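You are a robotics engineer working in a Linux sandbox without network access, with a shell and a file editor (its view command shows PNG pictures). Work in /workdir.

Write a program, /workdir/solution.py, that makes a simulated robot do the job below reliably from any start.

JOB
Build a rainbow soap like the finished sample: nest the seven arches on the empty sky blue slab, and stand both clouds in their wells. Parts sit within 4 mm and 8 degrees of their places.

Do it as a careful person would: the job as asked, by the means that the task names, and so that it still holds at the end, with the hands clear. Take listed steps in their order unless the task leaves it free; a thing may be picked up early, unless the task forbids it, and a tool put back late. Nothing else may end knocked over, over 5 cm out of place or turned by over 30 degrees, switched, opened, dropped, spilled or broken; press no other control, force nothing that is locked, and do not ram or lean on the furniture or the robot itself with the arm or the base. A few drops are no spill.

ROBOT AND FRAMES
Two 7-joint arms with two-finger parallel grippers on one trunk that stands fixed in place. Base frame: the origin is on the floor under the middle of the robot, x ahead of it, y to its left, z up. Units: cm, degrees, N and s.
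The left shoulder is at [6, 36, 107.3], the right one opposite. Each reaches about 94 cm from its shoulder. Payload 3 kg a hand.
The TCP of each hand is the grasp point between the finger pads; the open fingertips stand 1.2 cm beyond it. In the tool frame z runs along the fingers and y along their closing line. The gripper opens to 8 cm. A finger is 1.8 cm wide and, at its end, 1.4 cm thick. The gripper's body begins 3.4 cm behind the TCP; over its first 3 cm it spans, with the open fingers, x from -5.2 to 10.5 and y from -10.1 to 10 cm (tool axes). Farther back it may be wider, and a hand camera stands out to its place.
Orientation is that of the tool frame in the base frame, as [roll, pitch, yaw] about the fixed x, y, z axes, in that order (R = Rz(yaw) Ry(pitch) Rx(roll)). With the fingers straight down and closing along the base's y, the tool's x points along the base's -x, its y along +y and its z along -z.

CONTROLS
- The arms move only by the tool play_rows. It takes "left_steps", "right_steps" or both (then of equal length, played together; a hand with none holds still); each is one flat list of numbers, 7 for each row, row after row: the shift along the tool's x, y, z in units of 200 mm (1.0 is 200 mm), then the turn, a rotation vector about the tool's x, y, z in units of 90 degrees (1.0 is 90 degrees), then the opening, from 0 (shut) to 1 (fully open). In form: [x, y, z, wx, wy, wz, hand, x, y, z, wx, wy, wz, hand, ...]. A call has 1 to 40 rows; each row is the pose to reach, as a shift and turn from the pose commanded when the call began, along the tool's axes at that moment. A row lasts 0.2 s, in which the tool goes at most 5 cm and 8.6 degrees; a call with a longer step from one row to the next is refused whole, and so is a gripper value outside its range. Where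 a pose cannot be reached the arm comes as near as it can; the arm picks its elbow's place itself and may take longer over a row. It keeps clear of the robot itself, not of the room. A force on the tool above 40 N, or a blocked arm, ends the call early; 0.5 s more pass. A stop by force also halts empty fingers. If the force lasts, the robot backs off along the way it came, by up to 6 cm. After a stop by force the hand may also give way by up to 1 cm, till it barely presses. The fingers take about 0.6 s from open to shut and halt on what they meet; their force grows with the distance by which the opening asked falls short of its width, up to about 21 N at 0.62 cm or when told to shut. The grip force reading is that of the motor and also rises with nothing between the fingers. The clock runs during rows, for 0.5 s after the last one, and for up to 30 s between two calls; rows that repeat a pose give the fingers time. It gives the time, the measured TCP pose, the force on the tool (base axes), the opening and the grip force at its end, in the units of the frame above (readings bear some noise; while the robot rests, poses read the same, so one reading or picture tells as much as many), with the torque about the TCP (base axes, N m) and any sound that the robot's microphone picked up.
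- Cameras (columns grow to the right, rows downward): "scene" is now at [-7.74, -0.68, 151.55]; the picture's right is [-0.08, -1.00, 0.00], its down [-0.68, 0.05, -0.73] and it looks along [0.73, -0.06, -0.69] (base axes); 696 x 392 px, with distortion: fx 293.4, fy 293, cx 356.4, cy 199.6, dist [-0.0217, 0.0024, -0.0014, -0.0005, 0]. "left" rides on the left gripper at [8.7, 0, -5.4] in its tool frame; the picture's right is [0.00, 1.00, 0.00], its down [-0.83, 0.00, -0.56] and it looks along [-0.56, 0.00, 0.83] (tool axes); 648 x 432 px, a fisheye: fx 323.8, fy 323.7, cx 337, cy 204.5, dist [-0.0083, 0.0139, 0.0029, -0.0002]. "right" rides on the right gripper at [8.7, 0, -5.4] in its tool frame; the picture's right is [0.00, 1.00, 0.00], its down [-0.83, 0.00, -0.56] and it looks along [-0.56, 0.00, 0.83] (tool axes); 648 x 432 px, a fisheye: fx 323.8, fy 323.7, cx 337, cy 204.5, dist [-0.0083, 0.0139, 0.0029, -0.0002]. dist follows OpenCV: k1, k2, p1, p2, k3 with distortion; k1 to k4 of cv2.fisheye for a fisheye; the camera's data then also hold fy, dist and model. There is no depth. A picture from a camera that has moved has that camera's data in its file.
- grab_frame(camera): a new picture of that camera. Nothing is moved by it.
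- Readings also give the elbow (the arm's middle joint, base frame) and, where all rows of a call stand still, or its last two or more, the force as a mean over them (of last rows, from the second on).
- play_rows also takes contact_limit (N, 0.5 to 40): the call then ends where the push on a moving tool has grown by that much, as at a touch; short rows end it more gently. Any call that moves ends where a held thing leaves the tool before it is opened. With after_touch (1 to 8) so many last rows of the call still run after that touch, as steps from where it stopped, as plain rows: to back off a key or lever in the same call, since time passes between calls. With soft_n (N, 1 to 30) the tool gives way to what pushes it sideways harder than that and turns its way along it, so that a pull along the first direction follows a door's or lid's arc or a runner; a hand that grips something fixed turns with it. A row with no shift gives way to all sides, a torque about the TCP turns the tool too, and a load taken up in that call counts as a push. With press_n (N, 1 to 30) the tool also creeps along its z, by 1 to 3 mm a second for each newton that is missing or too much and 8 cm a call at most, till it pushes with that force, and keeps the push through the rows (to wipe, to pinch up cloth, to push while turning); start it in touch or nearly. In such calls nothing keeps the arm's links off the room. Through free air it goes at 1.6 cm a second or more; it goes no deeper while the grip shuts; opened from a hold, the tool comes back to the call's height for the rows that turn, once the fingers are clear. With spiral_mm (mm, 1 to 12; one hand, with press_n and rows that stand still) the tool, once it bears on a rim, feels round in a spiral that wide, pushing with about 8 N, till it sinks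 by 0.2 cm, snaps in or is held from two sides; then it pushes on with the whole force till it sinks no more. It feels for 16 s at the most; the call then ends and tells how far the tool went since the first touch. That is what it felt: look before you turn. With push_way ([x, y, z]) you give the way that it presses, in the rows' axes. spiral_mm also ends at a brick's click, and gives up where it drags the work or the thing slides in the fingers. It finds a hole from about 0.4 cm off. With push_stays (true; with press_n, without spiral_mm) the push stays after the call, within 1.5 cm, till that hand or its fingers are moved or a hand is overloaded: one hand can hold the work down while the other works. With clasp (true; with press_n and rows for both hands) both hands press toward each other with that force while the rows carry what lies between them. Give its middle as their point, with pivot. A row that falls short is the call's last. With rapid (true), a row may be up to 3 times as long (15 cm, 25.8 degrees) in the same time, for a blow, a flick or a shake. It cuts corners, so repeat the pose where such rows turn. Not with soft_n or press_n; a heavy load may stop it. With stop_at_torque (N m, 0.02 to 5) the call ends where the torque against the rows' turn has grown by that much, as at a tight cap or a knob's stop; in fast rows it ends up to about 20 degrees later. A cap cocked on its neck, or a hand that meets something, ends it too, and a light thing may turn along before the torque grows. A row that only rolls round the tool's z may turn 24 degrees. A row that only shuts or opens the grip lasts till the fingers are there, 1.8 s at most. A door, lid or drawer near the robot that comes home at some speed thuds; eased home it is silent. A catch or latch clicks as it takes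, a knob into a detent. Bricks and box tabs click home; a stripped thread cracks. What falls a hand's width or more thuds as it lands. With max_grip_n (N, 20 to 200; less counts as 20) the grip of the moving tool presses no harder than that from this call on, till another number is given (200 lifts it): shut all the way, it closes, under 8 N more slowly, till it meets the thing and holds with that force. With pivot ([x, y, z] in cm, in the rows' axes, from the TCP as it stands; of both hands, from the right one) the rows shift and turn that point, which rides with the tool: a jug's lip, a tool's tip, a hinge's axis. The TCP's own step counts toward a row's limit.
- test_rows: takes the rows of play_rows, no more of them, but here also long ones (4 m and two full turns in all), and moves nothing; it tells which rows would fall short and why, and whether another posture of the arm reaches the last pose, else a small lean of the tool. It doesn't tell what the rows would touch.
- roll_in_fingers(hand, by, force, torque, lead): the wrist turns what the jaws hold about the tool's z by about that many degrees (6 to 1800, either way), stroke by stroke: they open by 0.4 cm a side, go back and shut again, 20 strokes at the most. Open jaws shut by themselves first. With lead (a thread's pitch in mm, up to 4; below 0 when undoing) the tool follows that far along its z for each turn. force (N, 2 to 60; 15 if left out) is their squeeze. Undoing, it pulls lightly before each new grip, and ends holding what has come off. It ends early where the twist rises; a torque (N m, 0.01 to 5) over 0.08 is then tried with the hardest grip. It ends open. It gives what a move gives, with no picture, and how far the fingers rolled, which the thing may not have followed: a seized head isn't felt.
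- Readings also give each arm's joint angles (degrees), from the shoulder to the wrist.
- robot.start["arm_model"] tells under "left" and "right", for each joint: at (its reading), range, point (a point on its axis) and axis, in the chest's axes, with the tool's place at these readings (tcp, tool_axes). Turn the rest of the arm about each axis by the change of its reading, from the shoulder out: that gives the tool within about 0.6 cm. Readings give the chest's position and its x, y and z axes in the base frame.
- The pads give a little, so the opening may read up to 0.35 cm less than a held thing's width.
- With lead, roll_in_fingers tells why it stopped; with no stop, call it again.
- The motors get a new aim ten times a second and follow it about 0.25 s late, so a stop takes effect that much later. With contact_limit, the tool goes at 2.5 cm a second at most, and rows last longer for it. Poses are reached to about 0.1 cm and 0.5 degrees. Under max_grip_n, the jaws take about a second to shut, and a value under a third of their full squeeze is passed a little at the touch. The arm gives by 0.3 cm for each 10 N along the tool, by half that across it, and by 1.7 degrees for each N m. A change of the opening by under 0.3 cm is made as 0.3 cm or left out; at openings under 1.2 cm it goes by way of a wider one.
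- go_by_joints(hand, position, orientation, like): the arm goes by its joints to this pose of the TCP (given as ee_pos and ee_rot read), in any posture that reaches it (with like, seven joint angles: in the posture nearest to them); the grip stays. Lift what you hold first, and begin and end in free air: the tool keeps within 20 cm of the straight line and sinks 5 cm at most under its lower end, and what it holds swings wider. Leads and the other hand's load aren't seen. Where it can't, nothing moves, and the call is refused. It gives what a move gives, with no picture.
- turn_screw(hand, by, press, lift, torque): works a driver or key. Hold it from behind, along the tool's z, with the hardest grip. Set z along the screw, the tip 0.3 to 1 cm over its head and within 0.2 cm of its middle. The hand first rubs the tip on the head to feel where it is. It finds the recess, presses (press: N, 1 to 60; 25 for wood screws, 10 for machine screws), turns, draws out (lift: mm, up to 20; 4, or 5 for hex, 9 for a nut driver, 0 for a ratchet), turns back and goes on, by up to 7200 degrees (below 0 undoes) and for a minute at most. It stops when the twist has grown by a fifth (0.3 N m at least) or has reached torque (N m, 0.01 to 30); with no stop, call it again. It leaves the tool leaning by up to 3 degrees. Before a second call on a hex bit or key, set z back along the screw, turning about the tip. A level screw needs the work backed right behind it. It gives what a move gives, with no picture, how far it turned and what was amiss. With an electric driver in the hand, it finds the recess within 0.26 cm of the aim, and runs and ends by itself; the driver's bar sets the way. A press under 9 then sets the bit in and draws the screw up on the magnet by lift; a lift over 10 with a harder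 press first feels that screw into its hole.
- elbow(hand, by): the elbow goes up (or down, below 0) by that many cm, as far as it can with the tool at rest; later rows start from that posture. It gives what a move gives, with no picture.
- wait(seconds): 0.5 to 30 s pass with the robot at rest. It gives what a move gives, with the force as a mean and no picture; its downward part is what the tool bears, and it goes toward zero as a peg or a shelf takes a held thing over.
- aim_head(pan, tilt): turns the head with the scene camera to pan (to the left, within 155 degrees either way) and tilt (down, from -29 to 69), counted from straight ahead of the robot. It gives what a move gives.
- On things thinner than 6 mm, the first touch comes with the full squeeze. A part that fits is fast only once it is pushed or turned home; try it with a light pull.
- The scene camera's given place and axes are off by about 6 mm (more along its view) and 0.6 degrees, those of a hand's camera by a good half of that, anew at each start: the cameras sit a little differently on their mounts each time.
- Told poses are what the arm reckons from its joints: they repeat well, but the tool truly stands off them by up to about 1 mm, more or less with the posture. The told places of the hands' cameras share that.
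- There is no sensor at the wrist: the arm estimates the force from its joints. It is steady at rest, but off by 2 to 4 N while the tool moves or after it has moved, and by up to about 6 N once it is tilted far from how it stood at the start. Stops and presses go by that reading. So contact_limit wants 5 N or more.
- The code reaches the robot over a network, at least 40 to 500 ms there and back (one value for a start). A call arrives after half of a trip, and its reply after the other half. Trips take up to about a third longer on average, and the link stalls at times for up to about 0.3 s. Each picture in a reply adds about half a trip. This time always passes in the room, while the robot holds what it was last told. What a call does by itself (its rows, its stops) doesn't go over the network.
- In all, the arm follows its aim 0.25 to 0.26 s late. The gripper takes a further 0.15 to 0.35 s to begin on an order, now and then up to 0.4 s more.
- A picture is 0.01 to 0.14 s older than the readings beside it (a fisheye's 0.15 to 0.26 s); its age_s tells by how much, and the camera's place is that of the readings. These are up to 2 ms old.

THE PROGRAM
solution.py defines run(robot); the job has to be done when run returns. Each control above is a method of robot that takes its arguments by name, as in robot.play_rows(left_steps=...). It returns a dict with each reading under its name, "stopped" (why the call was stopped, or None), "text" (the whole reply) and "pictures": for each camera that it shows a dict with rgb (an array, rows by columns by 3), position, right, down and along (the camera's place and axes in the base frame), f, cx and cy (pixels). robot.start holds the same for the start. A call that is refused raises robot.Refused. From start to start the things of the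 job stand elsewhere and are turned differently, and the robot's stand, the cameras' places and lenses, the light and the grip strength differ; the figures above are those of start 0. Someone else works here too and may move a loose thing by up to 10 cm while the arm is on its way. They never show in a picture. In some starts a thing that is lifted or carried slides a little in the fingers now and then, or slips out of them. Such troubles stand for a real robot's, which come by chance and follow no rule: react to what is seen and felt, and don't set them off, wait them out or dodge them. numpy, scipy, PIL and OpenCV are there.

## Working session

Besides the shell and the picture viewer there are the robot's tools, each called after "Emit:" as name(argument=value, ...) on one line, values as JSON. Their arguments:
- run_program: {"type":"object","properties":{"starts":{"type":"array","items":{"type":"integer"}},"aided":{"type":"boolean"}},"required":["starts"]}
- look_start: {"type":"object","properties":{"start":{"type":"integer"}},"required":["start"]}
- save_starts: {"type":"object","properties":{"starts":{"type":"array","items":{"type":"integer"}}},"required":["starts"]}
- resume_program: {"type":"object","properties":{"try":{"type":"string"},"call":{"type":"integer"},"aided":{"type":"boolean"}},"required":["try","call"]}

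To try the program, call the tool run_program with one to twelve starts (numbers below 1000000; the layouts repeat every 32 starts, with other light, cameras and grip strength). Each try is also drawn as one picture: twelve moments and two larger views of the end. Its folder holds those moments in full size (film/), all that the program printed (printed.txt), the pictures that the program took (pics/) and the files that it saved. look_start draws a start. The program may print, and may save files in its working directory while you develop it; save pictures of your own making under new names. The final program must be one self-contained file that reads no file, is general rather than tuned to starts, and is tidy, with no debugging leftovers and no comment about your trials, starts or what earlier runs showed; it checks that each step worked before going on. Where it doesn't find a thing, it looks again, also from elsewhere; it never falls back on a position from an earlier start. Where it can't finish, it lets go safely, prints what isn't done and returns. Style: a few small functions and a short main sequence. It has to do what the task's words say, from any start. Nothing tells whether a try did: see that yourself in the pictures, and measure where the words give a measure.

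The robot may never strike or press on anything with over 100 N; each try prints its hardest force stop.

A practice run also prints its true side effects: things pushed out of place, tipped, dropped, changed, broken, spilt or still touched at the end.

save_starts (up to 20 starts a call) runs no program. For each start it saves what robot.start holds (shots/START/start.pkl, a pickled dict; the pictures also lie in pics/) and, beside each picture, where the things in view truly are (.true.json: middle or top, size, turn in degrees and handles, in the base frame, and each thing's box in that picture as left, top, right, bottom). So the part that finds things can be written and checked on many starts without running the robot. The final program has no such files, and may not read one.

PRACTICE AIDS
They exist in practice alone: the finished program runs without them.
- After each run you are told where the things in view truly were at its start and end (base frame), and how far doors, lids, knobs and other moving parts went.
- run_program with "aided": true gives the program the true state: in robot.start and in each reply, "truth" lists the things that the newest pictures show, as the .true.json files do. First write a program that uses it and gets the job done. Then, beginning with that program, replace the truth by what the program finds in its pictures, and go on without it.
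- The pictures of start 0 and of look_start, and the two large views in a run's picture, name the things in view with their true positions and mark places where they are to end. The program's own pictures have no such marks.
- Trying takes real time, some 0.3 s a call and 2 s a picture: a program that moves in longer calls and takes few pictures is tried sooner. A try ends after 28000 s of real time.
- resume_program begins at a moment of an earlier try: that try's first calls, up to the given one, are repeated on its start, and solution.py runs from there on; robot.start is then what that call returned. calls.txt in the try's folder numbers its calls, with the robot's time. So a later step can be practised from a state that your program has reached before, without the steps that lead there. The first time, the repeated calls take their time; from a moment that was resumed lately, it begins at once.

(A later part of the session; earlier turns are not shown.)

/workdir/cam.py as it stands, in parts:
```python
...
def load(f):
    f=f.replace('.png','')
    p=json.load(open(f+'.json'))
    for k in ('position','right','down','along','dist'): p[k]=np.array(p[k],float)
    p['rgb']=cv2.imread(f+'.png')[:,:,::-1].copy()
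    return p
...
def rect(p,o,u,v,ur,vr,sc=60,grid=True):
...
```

View /workdir/v/a.png

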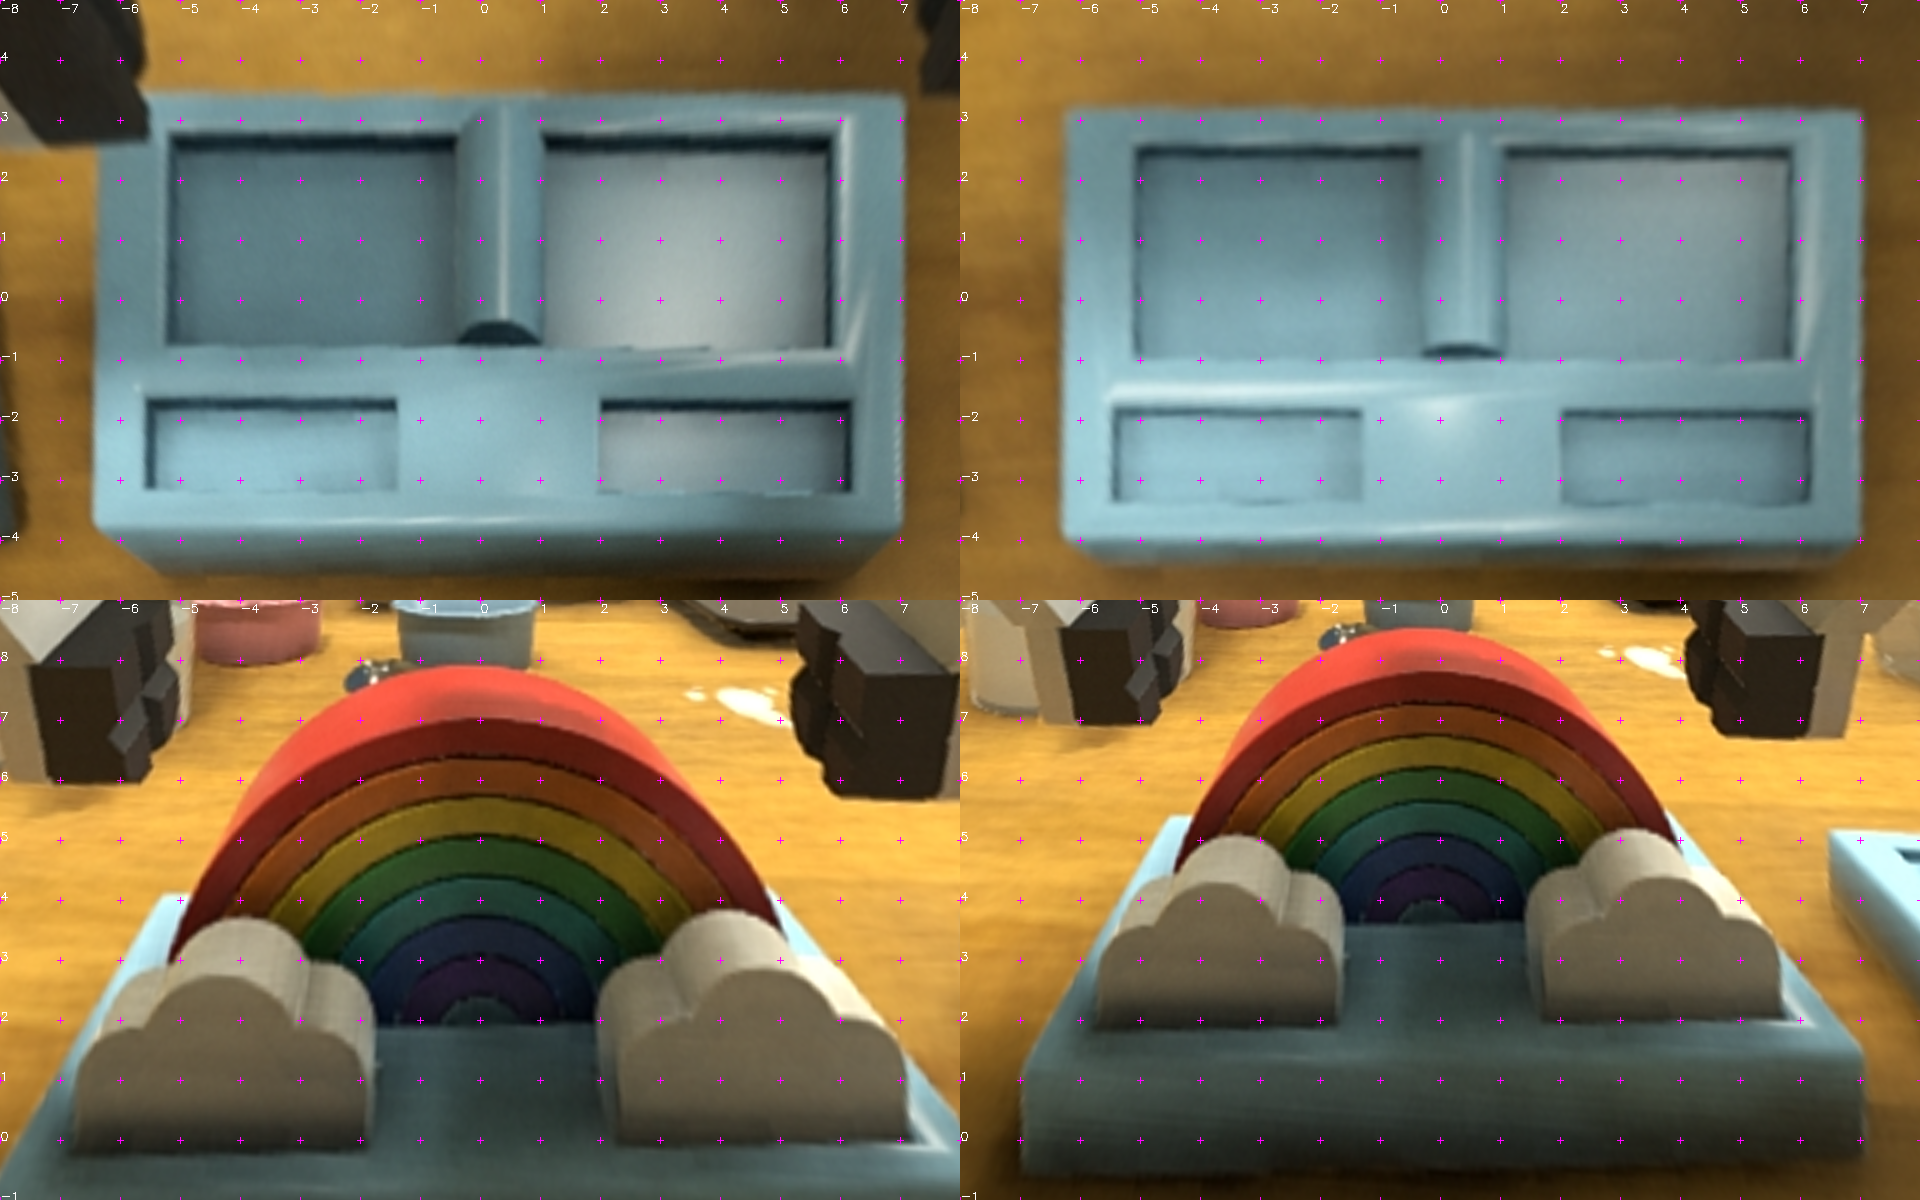

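```bash
cd /workdir; cat > devarm.py <<'E'
import numpy as np, pickle
from scipy.spatial.transform import Rotation as Rot
def down(yaw,lean=0):
    return Rot.from_euler('z',yaw,degrees=True).as_matrix()@Rot.from_euler('y',-lean,degrees=True).as_matrix()@np.diag([-1.,1,-1])
class Arm:
    def __init__(s,robot,name):
        s.robot,s.name=robot,name; s.g=1; s.read(robot.start)
    def read(s,r):
        s.r=r; s.p=np.array(r[s.name+'_ee_pos']); s.R=Rot.from_euler('xyz',r[s.name+'_ee_rot'],degrees=True).as_matrix()
    def go(s,p,R,step=4,hold=2,**k):
        p=np.array(p,float)
        d=s.R.T@(p-s.p); w=Rot.from_matrix(s.R.T@R).as_rotvec(degrees=True)
        n=int(max(np.linalg.norm(d)/step,np.linalg.norm(w)/8))+1
        rows=[list(d*i/n/20)+list(w*i/n/90)+[s.g] for i in range(1,n+1)]
        rows+= [rows[-1]]*hold
        r=s.robot.play_rows(**{s.name+'_steps':[float(x) for row in rows for x in row]},**k)
        s.read(r)
        print(s.name,'go',p,'err',(s.p-p).round(2),Rot.from_matrix(s.R@R.T).as_rotvec(degrees=True).round(2),r['stopped'],'F',r[s.name+'_ft_force'],[l for l in r['text'].split('\n') if 'reach' in l or 'sound' in l])
        return r
    def grip(s,w,**k):
        s.g=w/8
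        r=s.robot.play_rows(**{s.name+'_steps':[0,0,0,0,0,0,s.g]*2},**k); s.read(r)
        print(s.name,'grip',w,r[s.name+'_gripper_width'],r[s.name+'_finger_force'],r['time'])
SHOTS=[]
def shot(robot,cam):
    r=robot.grab_frame(camera=cam); SHOTS.append(r); return r
E
cat devarm.py > solution.py; cat >> solution.py <<'E'
def run(robot):
    L,R=Arm(robot,'left'),Arm(robot,'right')
    R.go([55,-10,104],down(90))
    R.go([55,-10,104],down(90))
    Rl=down(-90,56)
    L.go(np.array([55,14,107])-Rl@np.array([8.7,0,-5.4]),Rl)
    for w in (8,6,4.4,3.4,0):
        R.grip(w); shot(robot,'left'); r=shot(robot,'right')
    print(r.keys(), r['text'])
    R.grip(4.4)
    for y in (45,0,-45,-90):
        R.go([55,-10,104],down(y)); shot(robot,'left')
    pickle.dump(SHOTS,open('shots.pkl','wb'))
E
```

```text
(no output)
```

Emit:
run_program(starts=[0])

```text
start 0: the program ran to its end; ended at 27 s after 27 calls; force stops 0; side effects: none; picture: runs/005_start0/film.png
truly, at the start (base frame, cm): sky blue soap slab middle [79.5, -0.8, 77.1], turned -93.0 degrees; purple soap arch middle [75.7, -13.8, 76.7], turned 26.0 degrees; blue soap arch middle [70.8, 7.3, 77.0], turned 107.0 degrees; teal soap arch middle [69.4, -22.1, 77.4], turned -88.0 degrees; green soap arch middle [64.7, 6.3, 77.7], turned -86.0 degrees; yellow soap arch middle [62.9, -23.7, 78.0], turned 67.0 degrees; orange soap arch middle [63.7, -7.5, 78.4], turned -92.0 degrees; red soap arch middle [66.2, 20.5, 78.7], turned -111.0 degrees; soap cloud middle [72.0, -5.2, 77.3], turned 177.0 degrees; soap cloud middle [80.4, -17.8, 77.3], turned 88.0 degrees; sample sign middle [72.9, 17.7, 77.1], turned -92.0 degrees; finished rainbow soap middle [80.2, 15.4, 79.4], turned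 -86.0 degrees
truly, at the end (base frame, cm): sky blue soap slab middle [79.5, -0.8, 77.1], turned -93.0 degrees; purple soap arch middle [75.7, -13.8, 76.7], turned 26.0 degrees; blue soap arch middle [70.8, 7.3, 77.0], turned 107.0 degrees; teal soap arch middle [69.4, -22.1, 77.4], turned -88.0 degrees; green soap arch middle [64.7, 6.3, 77.7], turned -86.0 degrees; yellow soap arch middle [62.9, -23.7, 78.0], turned 67.0 degrees; orange soap arch middle [63.7, -7.5, 78.4], turned -92.0 degrees; red soap arch middle [66.2, 20.5, 78.7], turned -111.0 degrees; soap cloud middle [72.0, -5.2, 77.3], turned 177.0 degrees; soap cloud middle [80.4, -17.8, 77.3], turned 88.0 degrees; sample sign middle [72.9, 17.7, 77.1], turned -92.0 degrees; finished rainbow soap middle [80.2, 15.4, 79.4], turned -86.0 degrees; soap base cube middle [88.9, -16.0, 77.8], turned 5.0 degrees; soap base cube middle [90.0, -11.1, 77.8], turned -28.0 degrees
right go [ 55. -10. 104.] err [ 0.02  0.07 -0.02] [-0.2 -0.1  0.3] None F [1.3, 0.4, 0.8] []
right go [ 55. -10. 104.] err [ 0.01 -0.07  0.01] [ 0.3 -0.1 -0.3] None F [1.1, 0.8, 1.0] []
left go [ 55.           4.65821885 111.1929852 ] err [ 0.   -0.03  0.01] [-0.1  -0.22  0.23] None F [-0.5, 0.2, 1.1] []
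right grip 8 8.01 0.0 9.2
right grip 6 5.99 0.0 10.9
right grip 4.4 4.4 0.1 12.6
right grip 3.4 3.39 0.1 14.0
right grip 0 0.0 16.2 15.9
dict_keys(['stopped', 'text', 'taken', 'pictures']) taken
right grip 4.4 4.4 0.1 17.6
right go [ 55. -10. 104.] err [0.03 0.01 0.  ] [ 0.07  0.21 -0.  ] None F [0.6, 0.0, 1.7] []
right go [ 55. -10. 104.] err [-0.02  0.02  0.02] [-0.2  0.2  0. ] None F [0.7, 0.4, 1.6] []
right go [ 55. -10. 104.] err [ 0.03 -0.01 -0.01] [ 0.   -0.28  0.1 ] None F [0.3, -0.1, 1.0] []
right go [ 55. -10. 104.] err [-0.04  0.02  0.04] [-0.1  0.1  0.1] None F [-0.1, 0.6, 1.7] []
```

```bash
cd /workdir; ls runs/005_start0/pics/*.png | xargs -n1 basename | tr '\n' ' '; cat > t.py <<'E'
from cam import *
import glob
fs=sorted(glob.glob('runs/005_start0/pics/*left.png'))[1:]
ims=[rect(load(f),[55,-10,104],[-1,0,0],Z,(-12,12),(-3,14),sc=26) for f in fs]
cv2.imwrite('v/a.png',np.vstack([np.hstack(ims[i:i+3]) for i in (0,3,6)]))
E
python3 t.py
```

```text
000_left.png 000_right.png 000_scene.png 006_left.png 007_right.png 009_left.png 010_right.png 012_left.png 013_right.png 016_left.png 017_right.png 019_left.png 020_right.png 024_left.png 026_left.png 028_left.png 031_left.png 
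```

View /workdir/v/a.png

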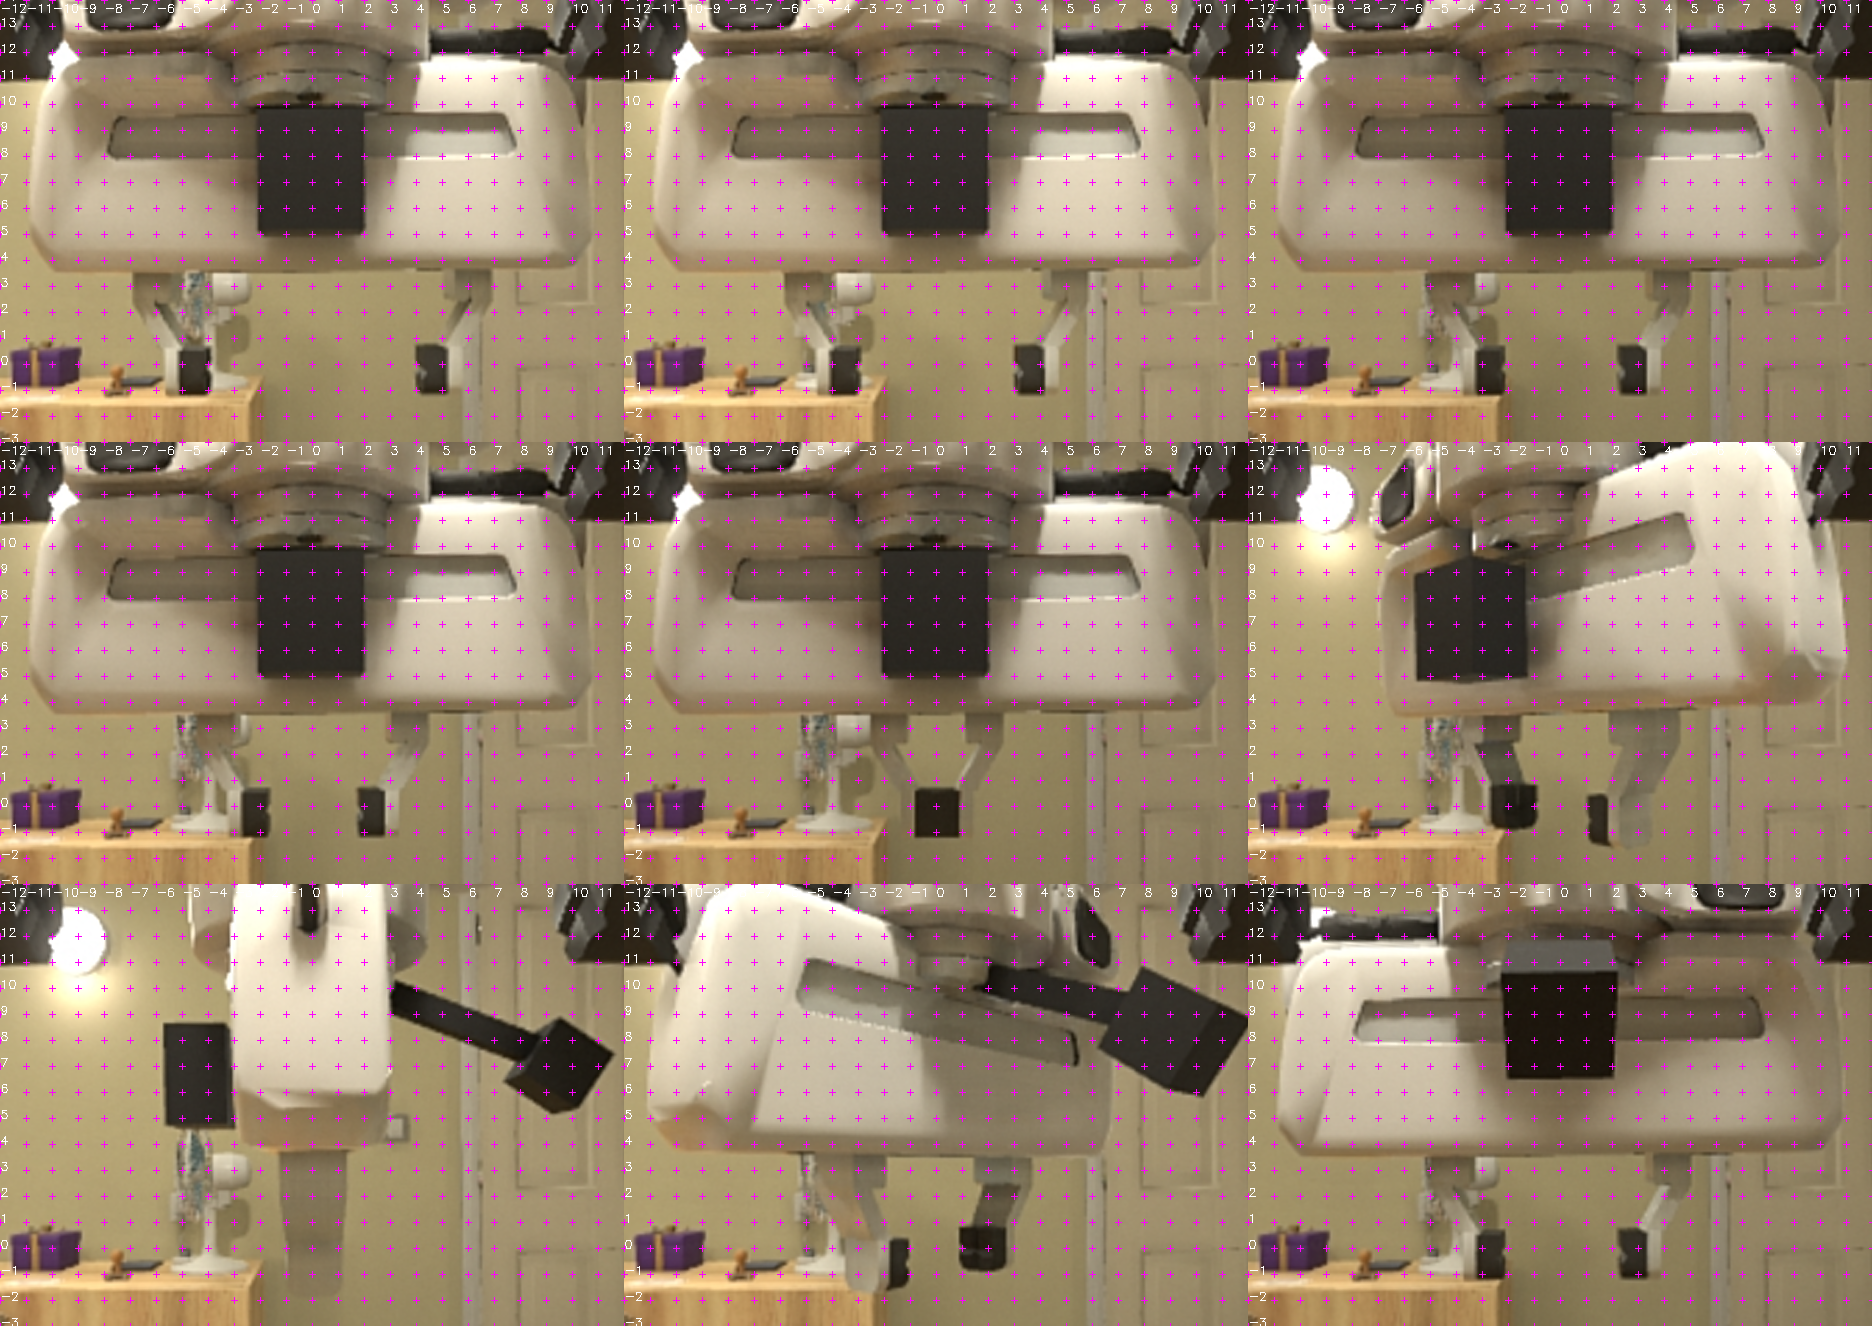

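```bash
cd /workdir; cat > truth.py <<'E'
import json,numpy as np
def things(s):
    T={}
    for c in ['scene','left','right']:
        for t in json.load(open(f'shots/{s}/pics/000_{c}.true.json'))['things']:
            T[(t['name'],tuple(t['centre']))]=t
    return list(T.values())
E
cat > t.py <<'E'
from truth import *
import cv2
ims=[]
col=dict(red=(0,0,255),orange=(0,128,255),yellow=(0,255,255),green=(0,200,0),teal=(200,200,0),blue=(255,0,0),purple=(200,0,150),sky=(255,200,150),soap=(255,255,255),finished=(120,120,120),sample=(90,90,90))
for s in range(22):
    o=[]
    im=np.zeros((330,480,3),np.uint8); k=6
    px=lambda p:(int(220-p[1]*k),int((98-p[0])*k))
    cv2.circle(im,px((6,-36)),int(79.5*k),(80,80,80)); cv2.circle(im,px((6,36)),int(79.5*k),(0,80,80))
    for t in things(s):
        c=np.array(t['centre']); n=t['name'].split()[0]
        dr,dl=np.hypot(c[0]-6,c[1]+36),np.hypot(c[0]-6,c[1]-36)
        if ('arch' in t['name'] or 'cloud' in t['name'] or 'slab' in t['name']) and (dr>77 or 'slab' in t['name']): o.append(f"{n}:R{dr:.1f}/L{dl:.1f} yaw{t['yaw']:.0f}")
        a=np.radians(t['yaw']); u=np.array([np.cos(a),np.sin(a)])*t['size'][0]/2; v=np.array([-np.sin(a),np.cos(a)])*t['size'][1]/2
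        cv2.polylines(im,[np.array([px(c[:2]+i*u+j*v) for i,j in((1,1),(1,-1),(-1,-1),(-1,1))])],True,col.get(n,(60,60,60)),1)
    cv2.putText(im,str(s),(5,20),0,0.7,(255,255,255)); cv2.rectangle(im,(0,0),(479,329),(255,255,255)); ims.append(im)
    print(s,o)
ims+=[ims[0]*0]*2
cv2.imwrite('v/a.png',np.vstack([np.hstack(ims[i:i+4]) for i in range(0,24,4)]))
E
python3 t.py
```

```text
0 ['sky:R81.5/L82.2 yaw-93', 'blue:R77.9/L70.9 yaw107', 'red:R82.6/L62.2 yaw-111']
1 ['sky:R80.4/L82.8 yaw-90', 'blue:R80.9/L72.0 yaw96', 'red:R84.2/L63.4 yaw-89', 'soap:R81.8/L59.1 yaw-93', 'soap:R77.1/L73.6 yaw135']
2 ['sky:R77.7/L86.7 yaw-78']
3 ['sky:R75.6/L88.4 yaw-90']
4 ['sky:R79.8/L75.4 yaw-88', 'green:R77.5/L65.9 yaw-84', 'red:R80.0/L54.8 yaw-80']
5 ['sky:R78.2/L85.7 yaw-85']
6 ['sky:R79.2/L82.8 yaw91', 'blue:R79.1/L72.6 yaw-78', 'red:R84.1/L61.5 yaw-84']
7 ['sky:R80.4/L92.5 yaw-96', 'blue:R77.6/L79.8 yaw-88', 'red:R89.3/L70.2 yaw145', 'soap:R80.5/L68.6 yaw174', 'soap:R78.9/L105.1 yaw-129']
8 ['sky:R77.0/L86.1 yaw-180', 'red:R80.1/L59.9 yaw-20']
9 ['sky:R73.0/L82.0 yaw-146', 'blue:R81.3/L78.5 yaw-30', 'green:R87.6/L74.6 yaw-37', 'red:R105.8/L89.5 yaw-22']
10 ['sky:R72.5/L82.3 yaw-101', 'soap:R88.8/L68.2 yaw35']
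11 ['sky:R77.1/L79.1 yaw-88', 'blue:R77.3/L63.1 yaw-104', 'red:R81.2/L54.4 yaw-68']
12 ['sky:R73.0/L80.0 yaw-83']
13 ['sky:R83.8/L90.9 yaw-87', 'purple:R78.9/L101.3 yaw35', 'blue:R79.4/L78.4 yaw-90', 'red:R86.0/L66.1 yaw-78']
14 ['sky:R73.7/L83.7 yaw-87']
15 ['sky:R73.9/L73.3 yaw-93', 'red:R87.3/L57.1 yaw-3']
16 ['sky:R76.1/L78.9 yaw-87', 'red:R78.3/L56.0 yaw-81']
17 ['sky:R69.3/L76.5 yaw-93', 'red:R83.4/L56.2 yaw41']
18 ['sky:R71.8/L86.2 yaw-93', 'red:R78.6/L59.2 yaw141']
19 ['sky:R74.5/L81.6 yaw-86']
20 ['sky:R81.8/L82.2 yaw-83', 'purple:R79.5/L94.7 yaw175', 'blue:R99.3/L68.1 yaw-78', 'red:R81.3/L60.3 yaw88', 'soap:R80.6/L71.9 yaw180', 'soap:R80.6/L67.6 yaw140']
21 ['sky:R85.5/L86.9 yaw-88', 'blue:R79.7/L78.5 yaw-71', 'teal:R77.1/L89.0 yaw-112', 'green:R82.5/L68.5 yaw-161', 'red:R90.8/L65.8 yaw64']
```

View /workdir/v/a.png

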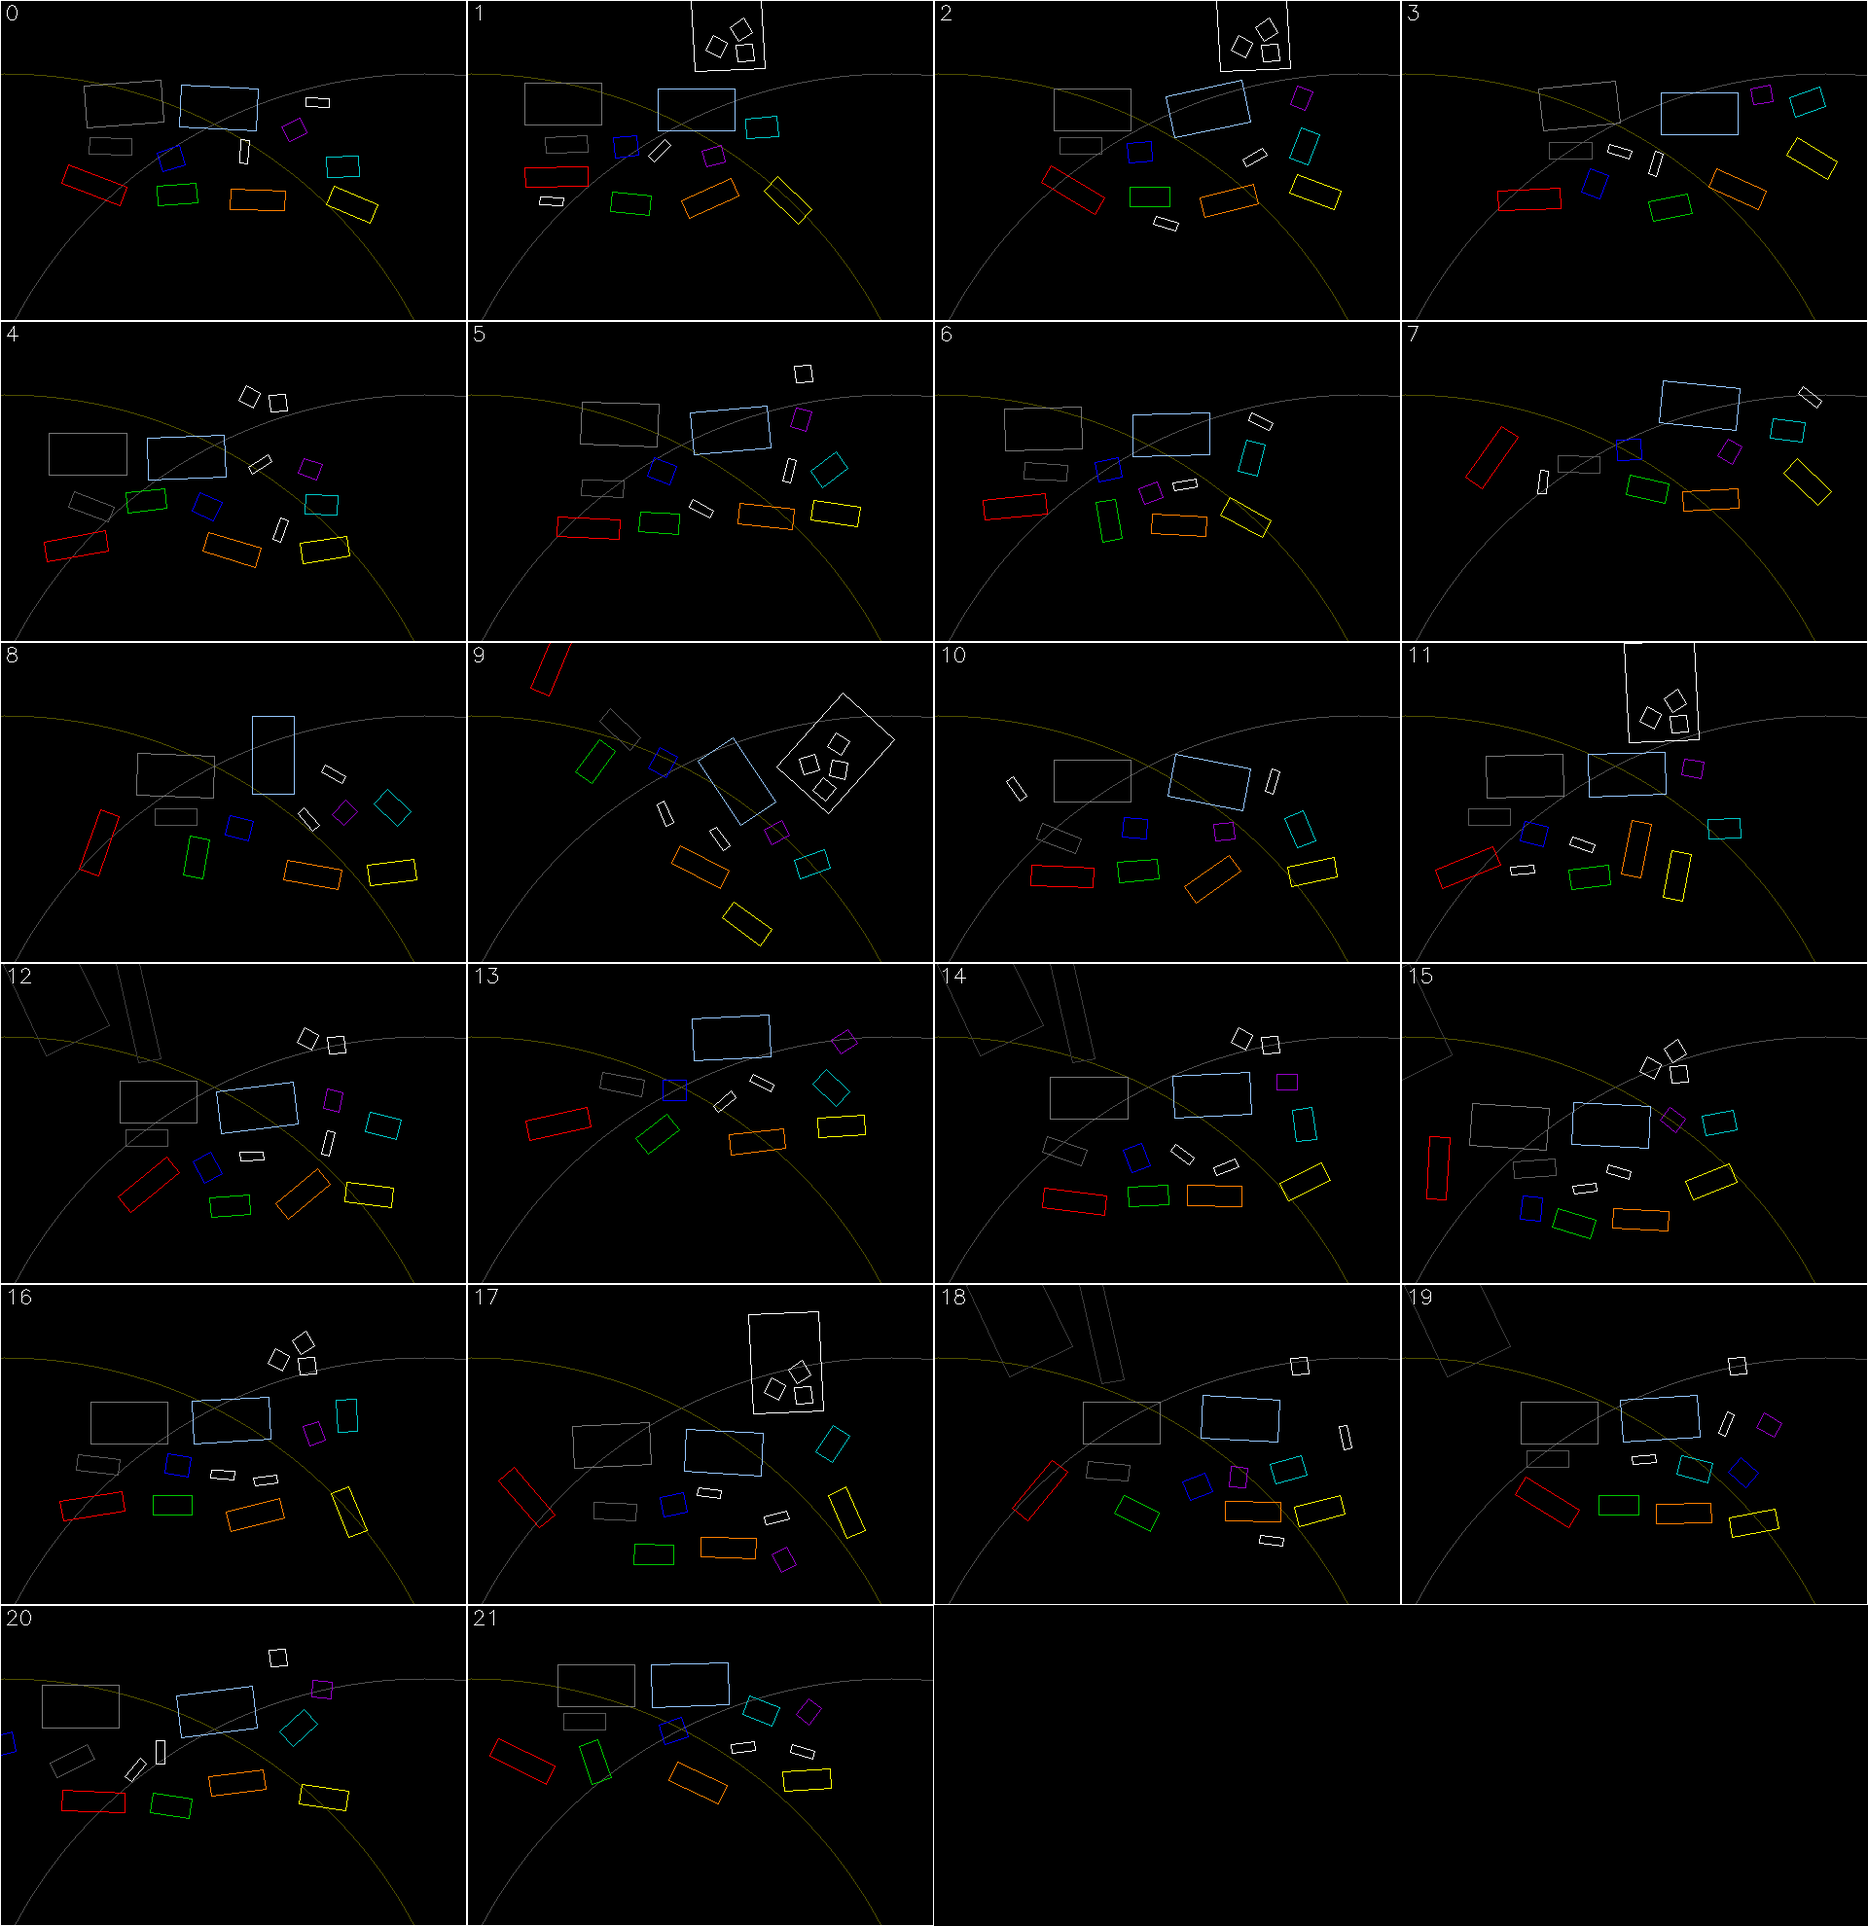

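```bash
cd /workdir; cat devarm.py > solution.py; cat >> solution.py <<'E'
def ax(yaw):
    a=np.radians(yaw); return np.array([np.cos(a),np.sin(a),0]),np.array([-np.sin(a),np.cos(a),0])
Z=np.array([0,0,1.])
def run(robot):
    L,R=Arm(robot,'left'),Arm(robot,'right')
    T=robot.start['truth']
    T=T['things'] if isinstance(T,dict) else T
    def snap(tag):
        r=shot(robot,'right'); r['tag']=tag; r['read']={k:v for k,v in R.r.items() if k!='pictures'}
    L.go([50,38,108],down(0))
    slab=[t for t in T if 'slab' in t['name']][0]
    S=np.array(slab['centre'][:2]+[76.]); u,v=ax(slab['yaw'])
    Rs=down(slab['yaw']+180)
    for yaw,h in ((0,14),(0,6),(50,6),(100,6),(150,6),(100,14)):
        R.go(S+h*Z,down(yaw)); snap('slab')
    for i,n in enumerate('purple blue teal green yellow orange red'.split()):
        t=[t for t in T if t['name']==n+' soap arch'][0]
        rad=1.4+.66*i
        c=np.array(t['centre'][:2]+[76+rad+.65]); Rm=down(t['yaw']%180)
        R.g=1
        R.go([c[0],c[1],87],Rm); snap('pre '+n)
        R.g=4.6/8
        R.go(c+2*Z,Rm); snap('pre2 '+n)
        R.go(c,Rm,step=1)
        R.grip(0,max_grip_n=20); snap('grip '+n)
        R.go([c[0],c[1],c[2]+8],Rm,step=2); snap('held '+n)
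        p=S+1.0*v+(1.4+rad+.65)*Z
        R.go(p+7*Z,Rs); snap('over '+n)
        R.go(p+.8*Z,Rs,step=2); snap('near '+n)
        R.go(p+.05*Z,Rs,step=.3,contact_limit=6); snap('down '+n)
        R.grip(4.2)
        R.go(p+4*Z,Rs,step=2); snap('after '+n)
        R.go([p[0],p[1],88],Rs)
    Rs=down(slab['yaw']+90,10)
    for s,t in zip((-1,1),[t for t in T if 'cloud' in t['name']]):
        n='cloud'
        c=np.array(t['centre'][:2]+[78.0]); Rm=down((t['yaw']+180)%180-90,10)
        c=c+0*Z
        R.g=1
        R.go([c[0],c[1],87],Rm); snap('pre '+n)
        R.g=5.2/8
        R.go(c+3*Z,Rm); snap('pre2 '+n)
        R.go(c,Rm,step=1)
        R.grip(0); snap('grip '+n)
        R.go(c+10*Z,Rm,step=2); snap('held '+n)
        p=S-2.35*v+3.8*s*u+3.4*Z
        R.go(p+8*Z,Rs); snap('over '+n)
        R.go(p+.8*Z,Rs,step=2); snap('near '+n)
        R.go(p+.05*Z,Rs,step=.3,contact_limit=6); snap('down '+n)
        R.grip(4.8)
        R.go(p+4*Z,Rs,step=2); snap('after '+n)
        R.go([p[0],p[1],88],Rs)
    R.grip(8)
    R.go(S+9*Z-4*v,down(slab['yaw']+90,15)); snap('end')
    R.go(S+9*Z,down(slab['yaw']+180)); snap('end')
    pickle.dump(SHOTS,open('shots.pkl','wb'))
E
```

```text
(no output)
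```

Emit:
run_program(starts=[2], aided=true)

```text
start 2: the program ran to its end; ended at 199 s after 189 calls; force stops 0; side effects: none; picture: runs/006_start2/film.png
truly, at the start (base frame, cm): sky blue soap slab middle [79.3, -10.3, 77.1], turned -78.0 degrees; purple soap arch middle [81.2, -26.3, 76.7], turned 68.0 degrees; blue soap arch middle [71.9, 1.4, 77.0], turned -86.0 degrees; teal soap arch middle [72.9, -26.8, 77.4], turned 159.0 degrees; green soap arch middle [64.3, -0.3, 77.7], turned -90.0 degrees; yellow soap arch middle [65.1, -28.7, 78.0], turned -111.0 degrees; orange soap arch middle [63.6, -13.9, 78.4], turned 104.0 degrees; red soap arch middle [65.4, 12.8, 78.7], turned -121.0 degrees; soap cloud middle [59.7, -3.1, 77.3], turned 73.0 degrees; soap cloud middle [71.0, -18.3, 77.3], turned -58.0 degrees; sample sign middle [73.0, 11.5, 77.1], turned -90.0 degrees; finished rainbow soap middle [79.2, 9.5, 79.4], turned -90.0 degrees; soap base cube middle [88.9, -21.0, 77.8], turned 5.0 degrees; soap base cube middle [90.0, -16.1, 77.8], turned -28.0 degrees; soap base cube middle [92.9, -20.3, 77.8], turned 33.0 degrees; soap cube tub middle [94.5, -18.0, 78.2], turned 3.0 degrees
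truly, at the end (base frame, cm): sky blue soap slab middle [78.8, -16.0, 77.1], turned -77.0 degrees; purple soap arch middle [80.3, -10.4, 78.5], turned 102.0 degrees; blue soap arch middle [80.3, -10.3, 78.8], turned -78.0 degrees; teal soap arch middle [80.3, -10.2, 79.0], turned 102.0 degrees; green soap arch middle [80.3, -10.2, 79.3], turned -78.0 degrees; yellow soap arch middle [80.3, -10.2, 79.6], turned -78.0 degrees; orange soap arch middle [80.2, -10.1, 79.9], turned 102.0 degrees; red soap arch middle [80.2, -10.1, 80.1], turned -78.0 degrees; soap cloud middle [76.3, -7.1, 77.4], turned 102.0 degrees; soap cloud middle [77.8, -14.5, 79.3], turned -79.0 degrees; soap base cube middle [90.0, -16.1, 77.8], turned -28.0 degrees; soap base cube middle [88.9, -21.0, 77.8], turned 5.0 degrees; soap base cube middle [92.9, -20.3, 77.8], turned 33.0 degrees; soap cube tub middle [94.5, -18.0, 78.2], turned 3.0 degrees; soap base cube middle [96.0, -17.2, 77.8], turned 12.0 degrees; finished rainbow soap middle [79.2, 9.5, 79.4], turned -90.0 degrees
ht go [59.7 -3.1 87. ] err [ 0.01  0.   -0.05] [ 0.25 -0.18  0.15] None F [0.9, -0.9, -1.7] []
right go [59.7 -3.1 81. ] err [ 0.02  0.01 -0.03] [-0.22 -0.04  0.07] None F [-2.1, 0.2, -1.1] []
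right go [59.7 -3.1 78. ] err [-0.05 -0.01 -0.03] [ 0.16 -0.15  0.03] None F [-0.6, -0.9, -1.2] []
right grip 0 3.92 18.5 161.4
right go [59.7 -3.1 88. ] err [0.02 0.02 0.09] [-0.25 -0.13  0.06] None F [1.2, -2.2, -4.0] []
right go [76.21128871 -7.07163159 87.4       ] err [-0.03 -0.12 -0.19] [ 0.04  0.31 -0.38] None F [-0.7, -0.8, -2.2] []
right go [76.21128871 -7.07163159 80.2       ] err [0.02 0.06 0.05] [ 0.21 -0.06  0.13] None F [-0.1, -0.4, -3.5] []
right go [76.21128871 -7.07163159 79.45      ] err [0.04 0.03 0.05] [-0.23  0.15  0.17] None F [1.8, 0.2, -0.7] []
right grip 4.8 4.82 0.1 171.0
right go [76.21128871 -7.07163159 83.4       ] err [-0.04 -0.06  0.  ] [ 0.14 -0.18 -0.18] None F [0.8, 0.7, -3.0] []
right go [76.21128871 -7.07163159 88.        ] err [-0.02  0.02  0.01] [ 0.14 -0.18 -0.08] None F [0.1, -0.8, -3.5] []
right go [ 71.  -18.3  87. ] err [ 0.04 -0.01  0.01] [-0.22 -0.02  0.07] None F [0.4, 0.1, -2.0] []
right go [ 71.  -18.3  81. ] err [-0.05 -0.03 -0.06] [0.11 0.19 0.03] None F [-0.5, 0.6, -0.5] []
right go [ 71.  -18.3  78. ] err [0.04 0.01 0.08] [0.11 0.19 0.03] None F [1.7, -0.1, 0.1] []
right grip 0 3.91 18.6 180.7
right go [ 71.  -18.3  88. ] err [-0.08  0.02  0.03] [-0.14 -0.33  0.05] None F [-0.4, -0.7, -2.9] []
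right go [ 77.79141756 -14.50555336  87.4       ] err [ 0.05  0.06 -0.07] [-0.1  -0.02 -0.02] None F [-0.5, -0.6, -1.9] []
right go [ 77.79141756 -14.50555336  80.2       ] err [-0.03 -0.02 -0.01] [-0.12  0.08 -0.02] None F [-0.7, -0.5, -0.2] []
right go [ 77.79141756 -14.50555336  79.45      ] err [-0.01 -0.    0.63] [-0.17 -0.14 -0.13] stopped in row 4 (right hand): the force on the tool changed by as much as was asked; the commanded pose now lies on the row's line, as far along as the tool got F [-1.5, -0.5, -0.7] []
right grip 4.8 4.82 0.0 189.5
right go [ 77.79141756 -14.50555336  83.4       ] err [0.01 0.01 0.03] [-0.17 -0.14 -0.13] None F [1.2, -0.3, -5.1] []
right go [ 77.79141756 -14.50555336  88.        ] err [-0.   -0.04 -0.02] [-0.06  0.29  0.4 ] None F [-0.3, 0.0, -2.8] []
right grip 8 7.99 0.0 193.9
right go [ 75.3874096  -11.13164676  85.        ] err [0.05 0.09 0.02] [ 0.21 -0.06 -0.25] None F [1.9, 0.6, -1.2] []
right go [ 79.3 -10.3  85. ] err [-0.06 -0.02  0.  ] [0.2  0.04 0.  ] None F [-1.4, -1.3, -1.5] []
```

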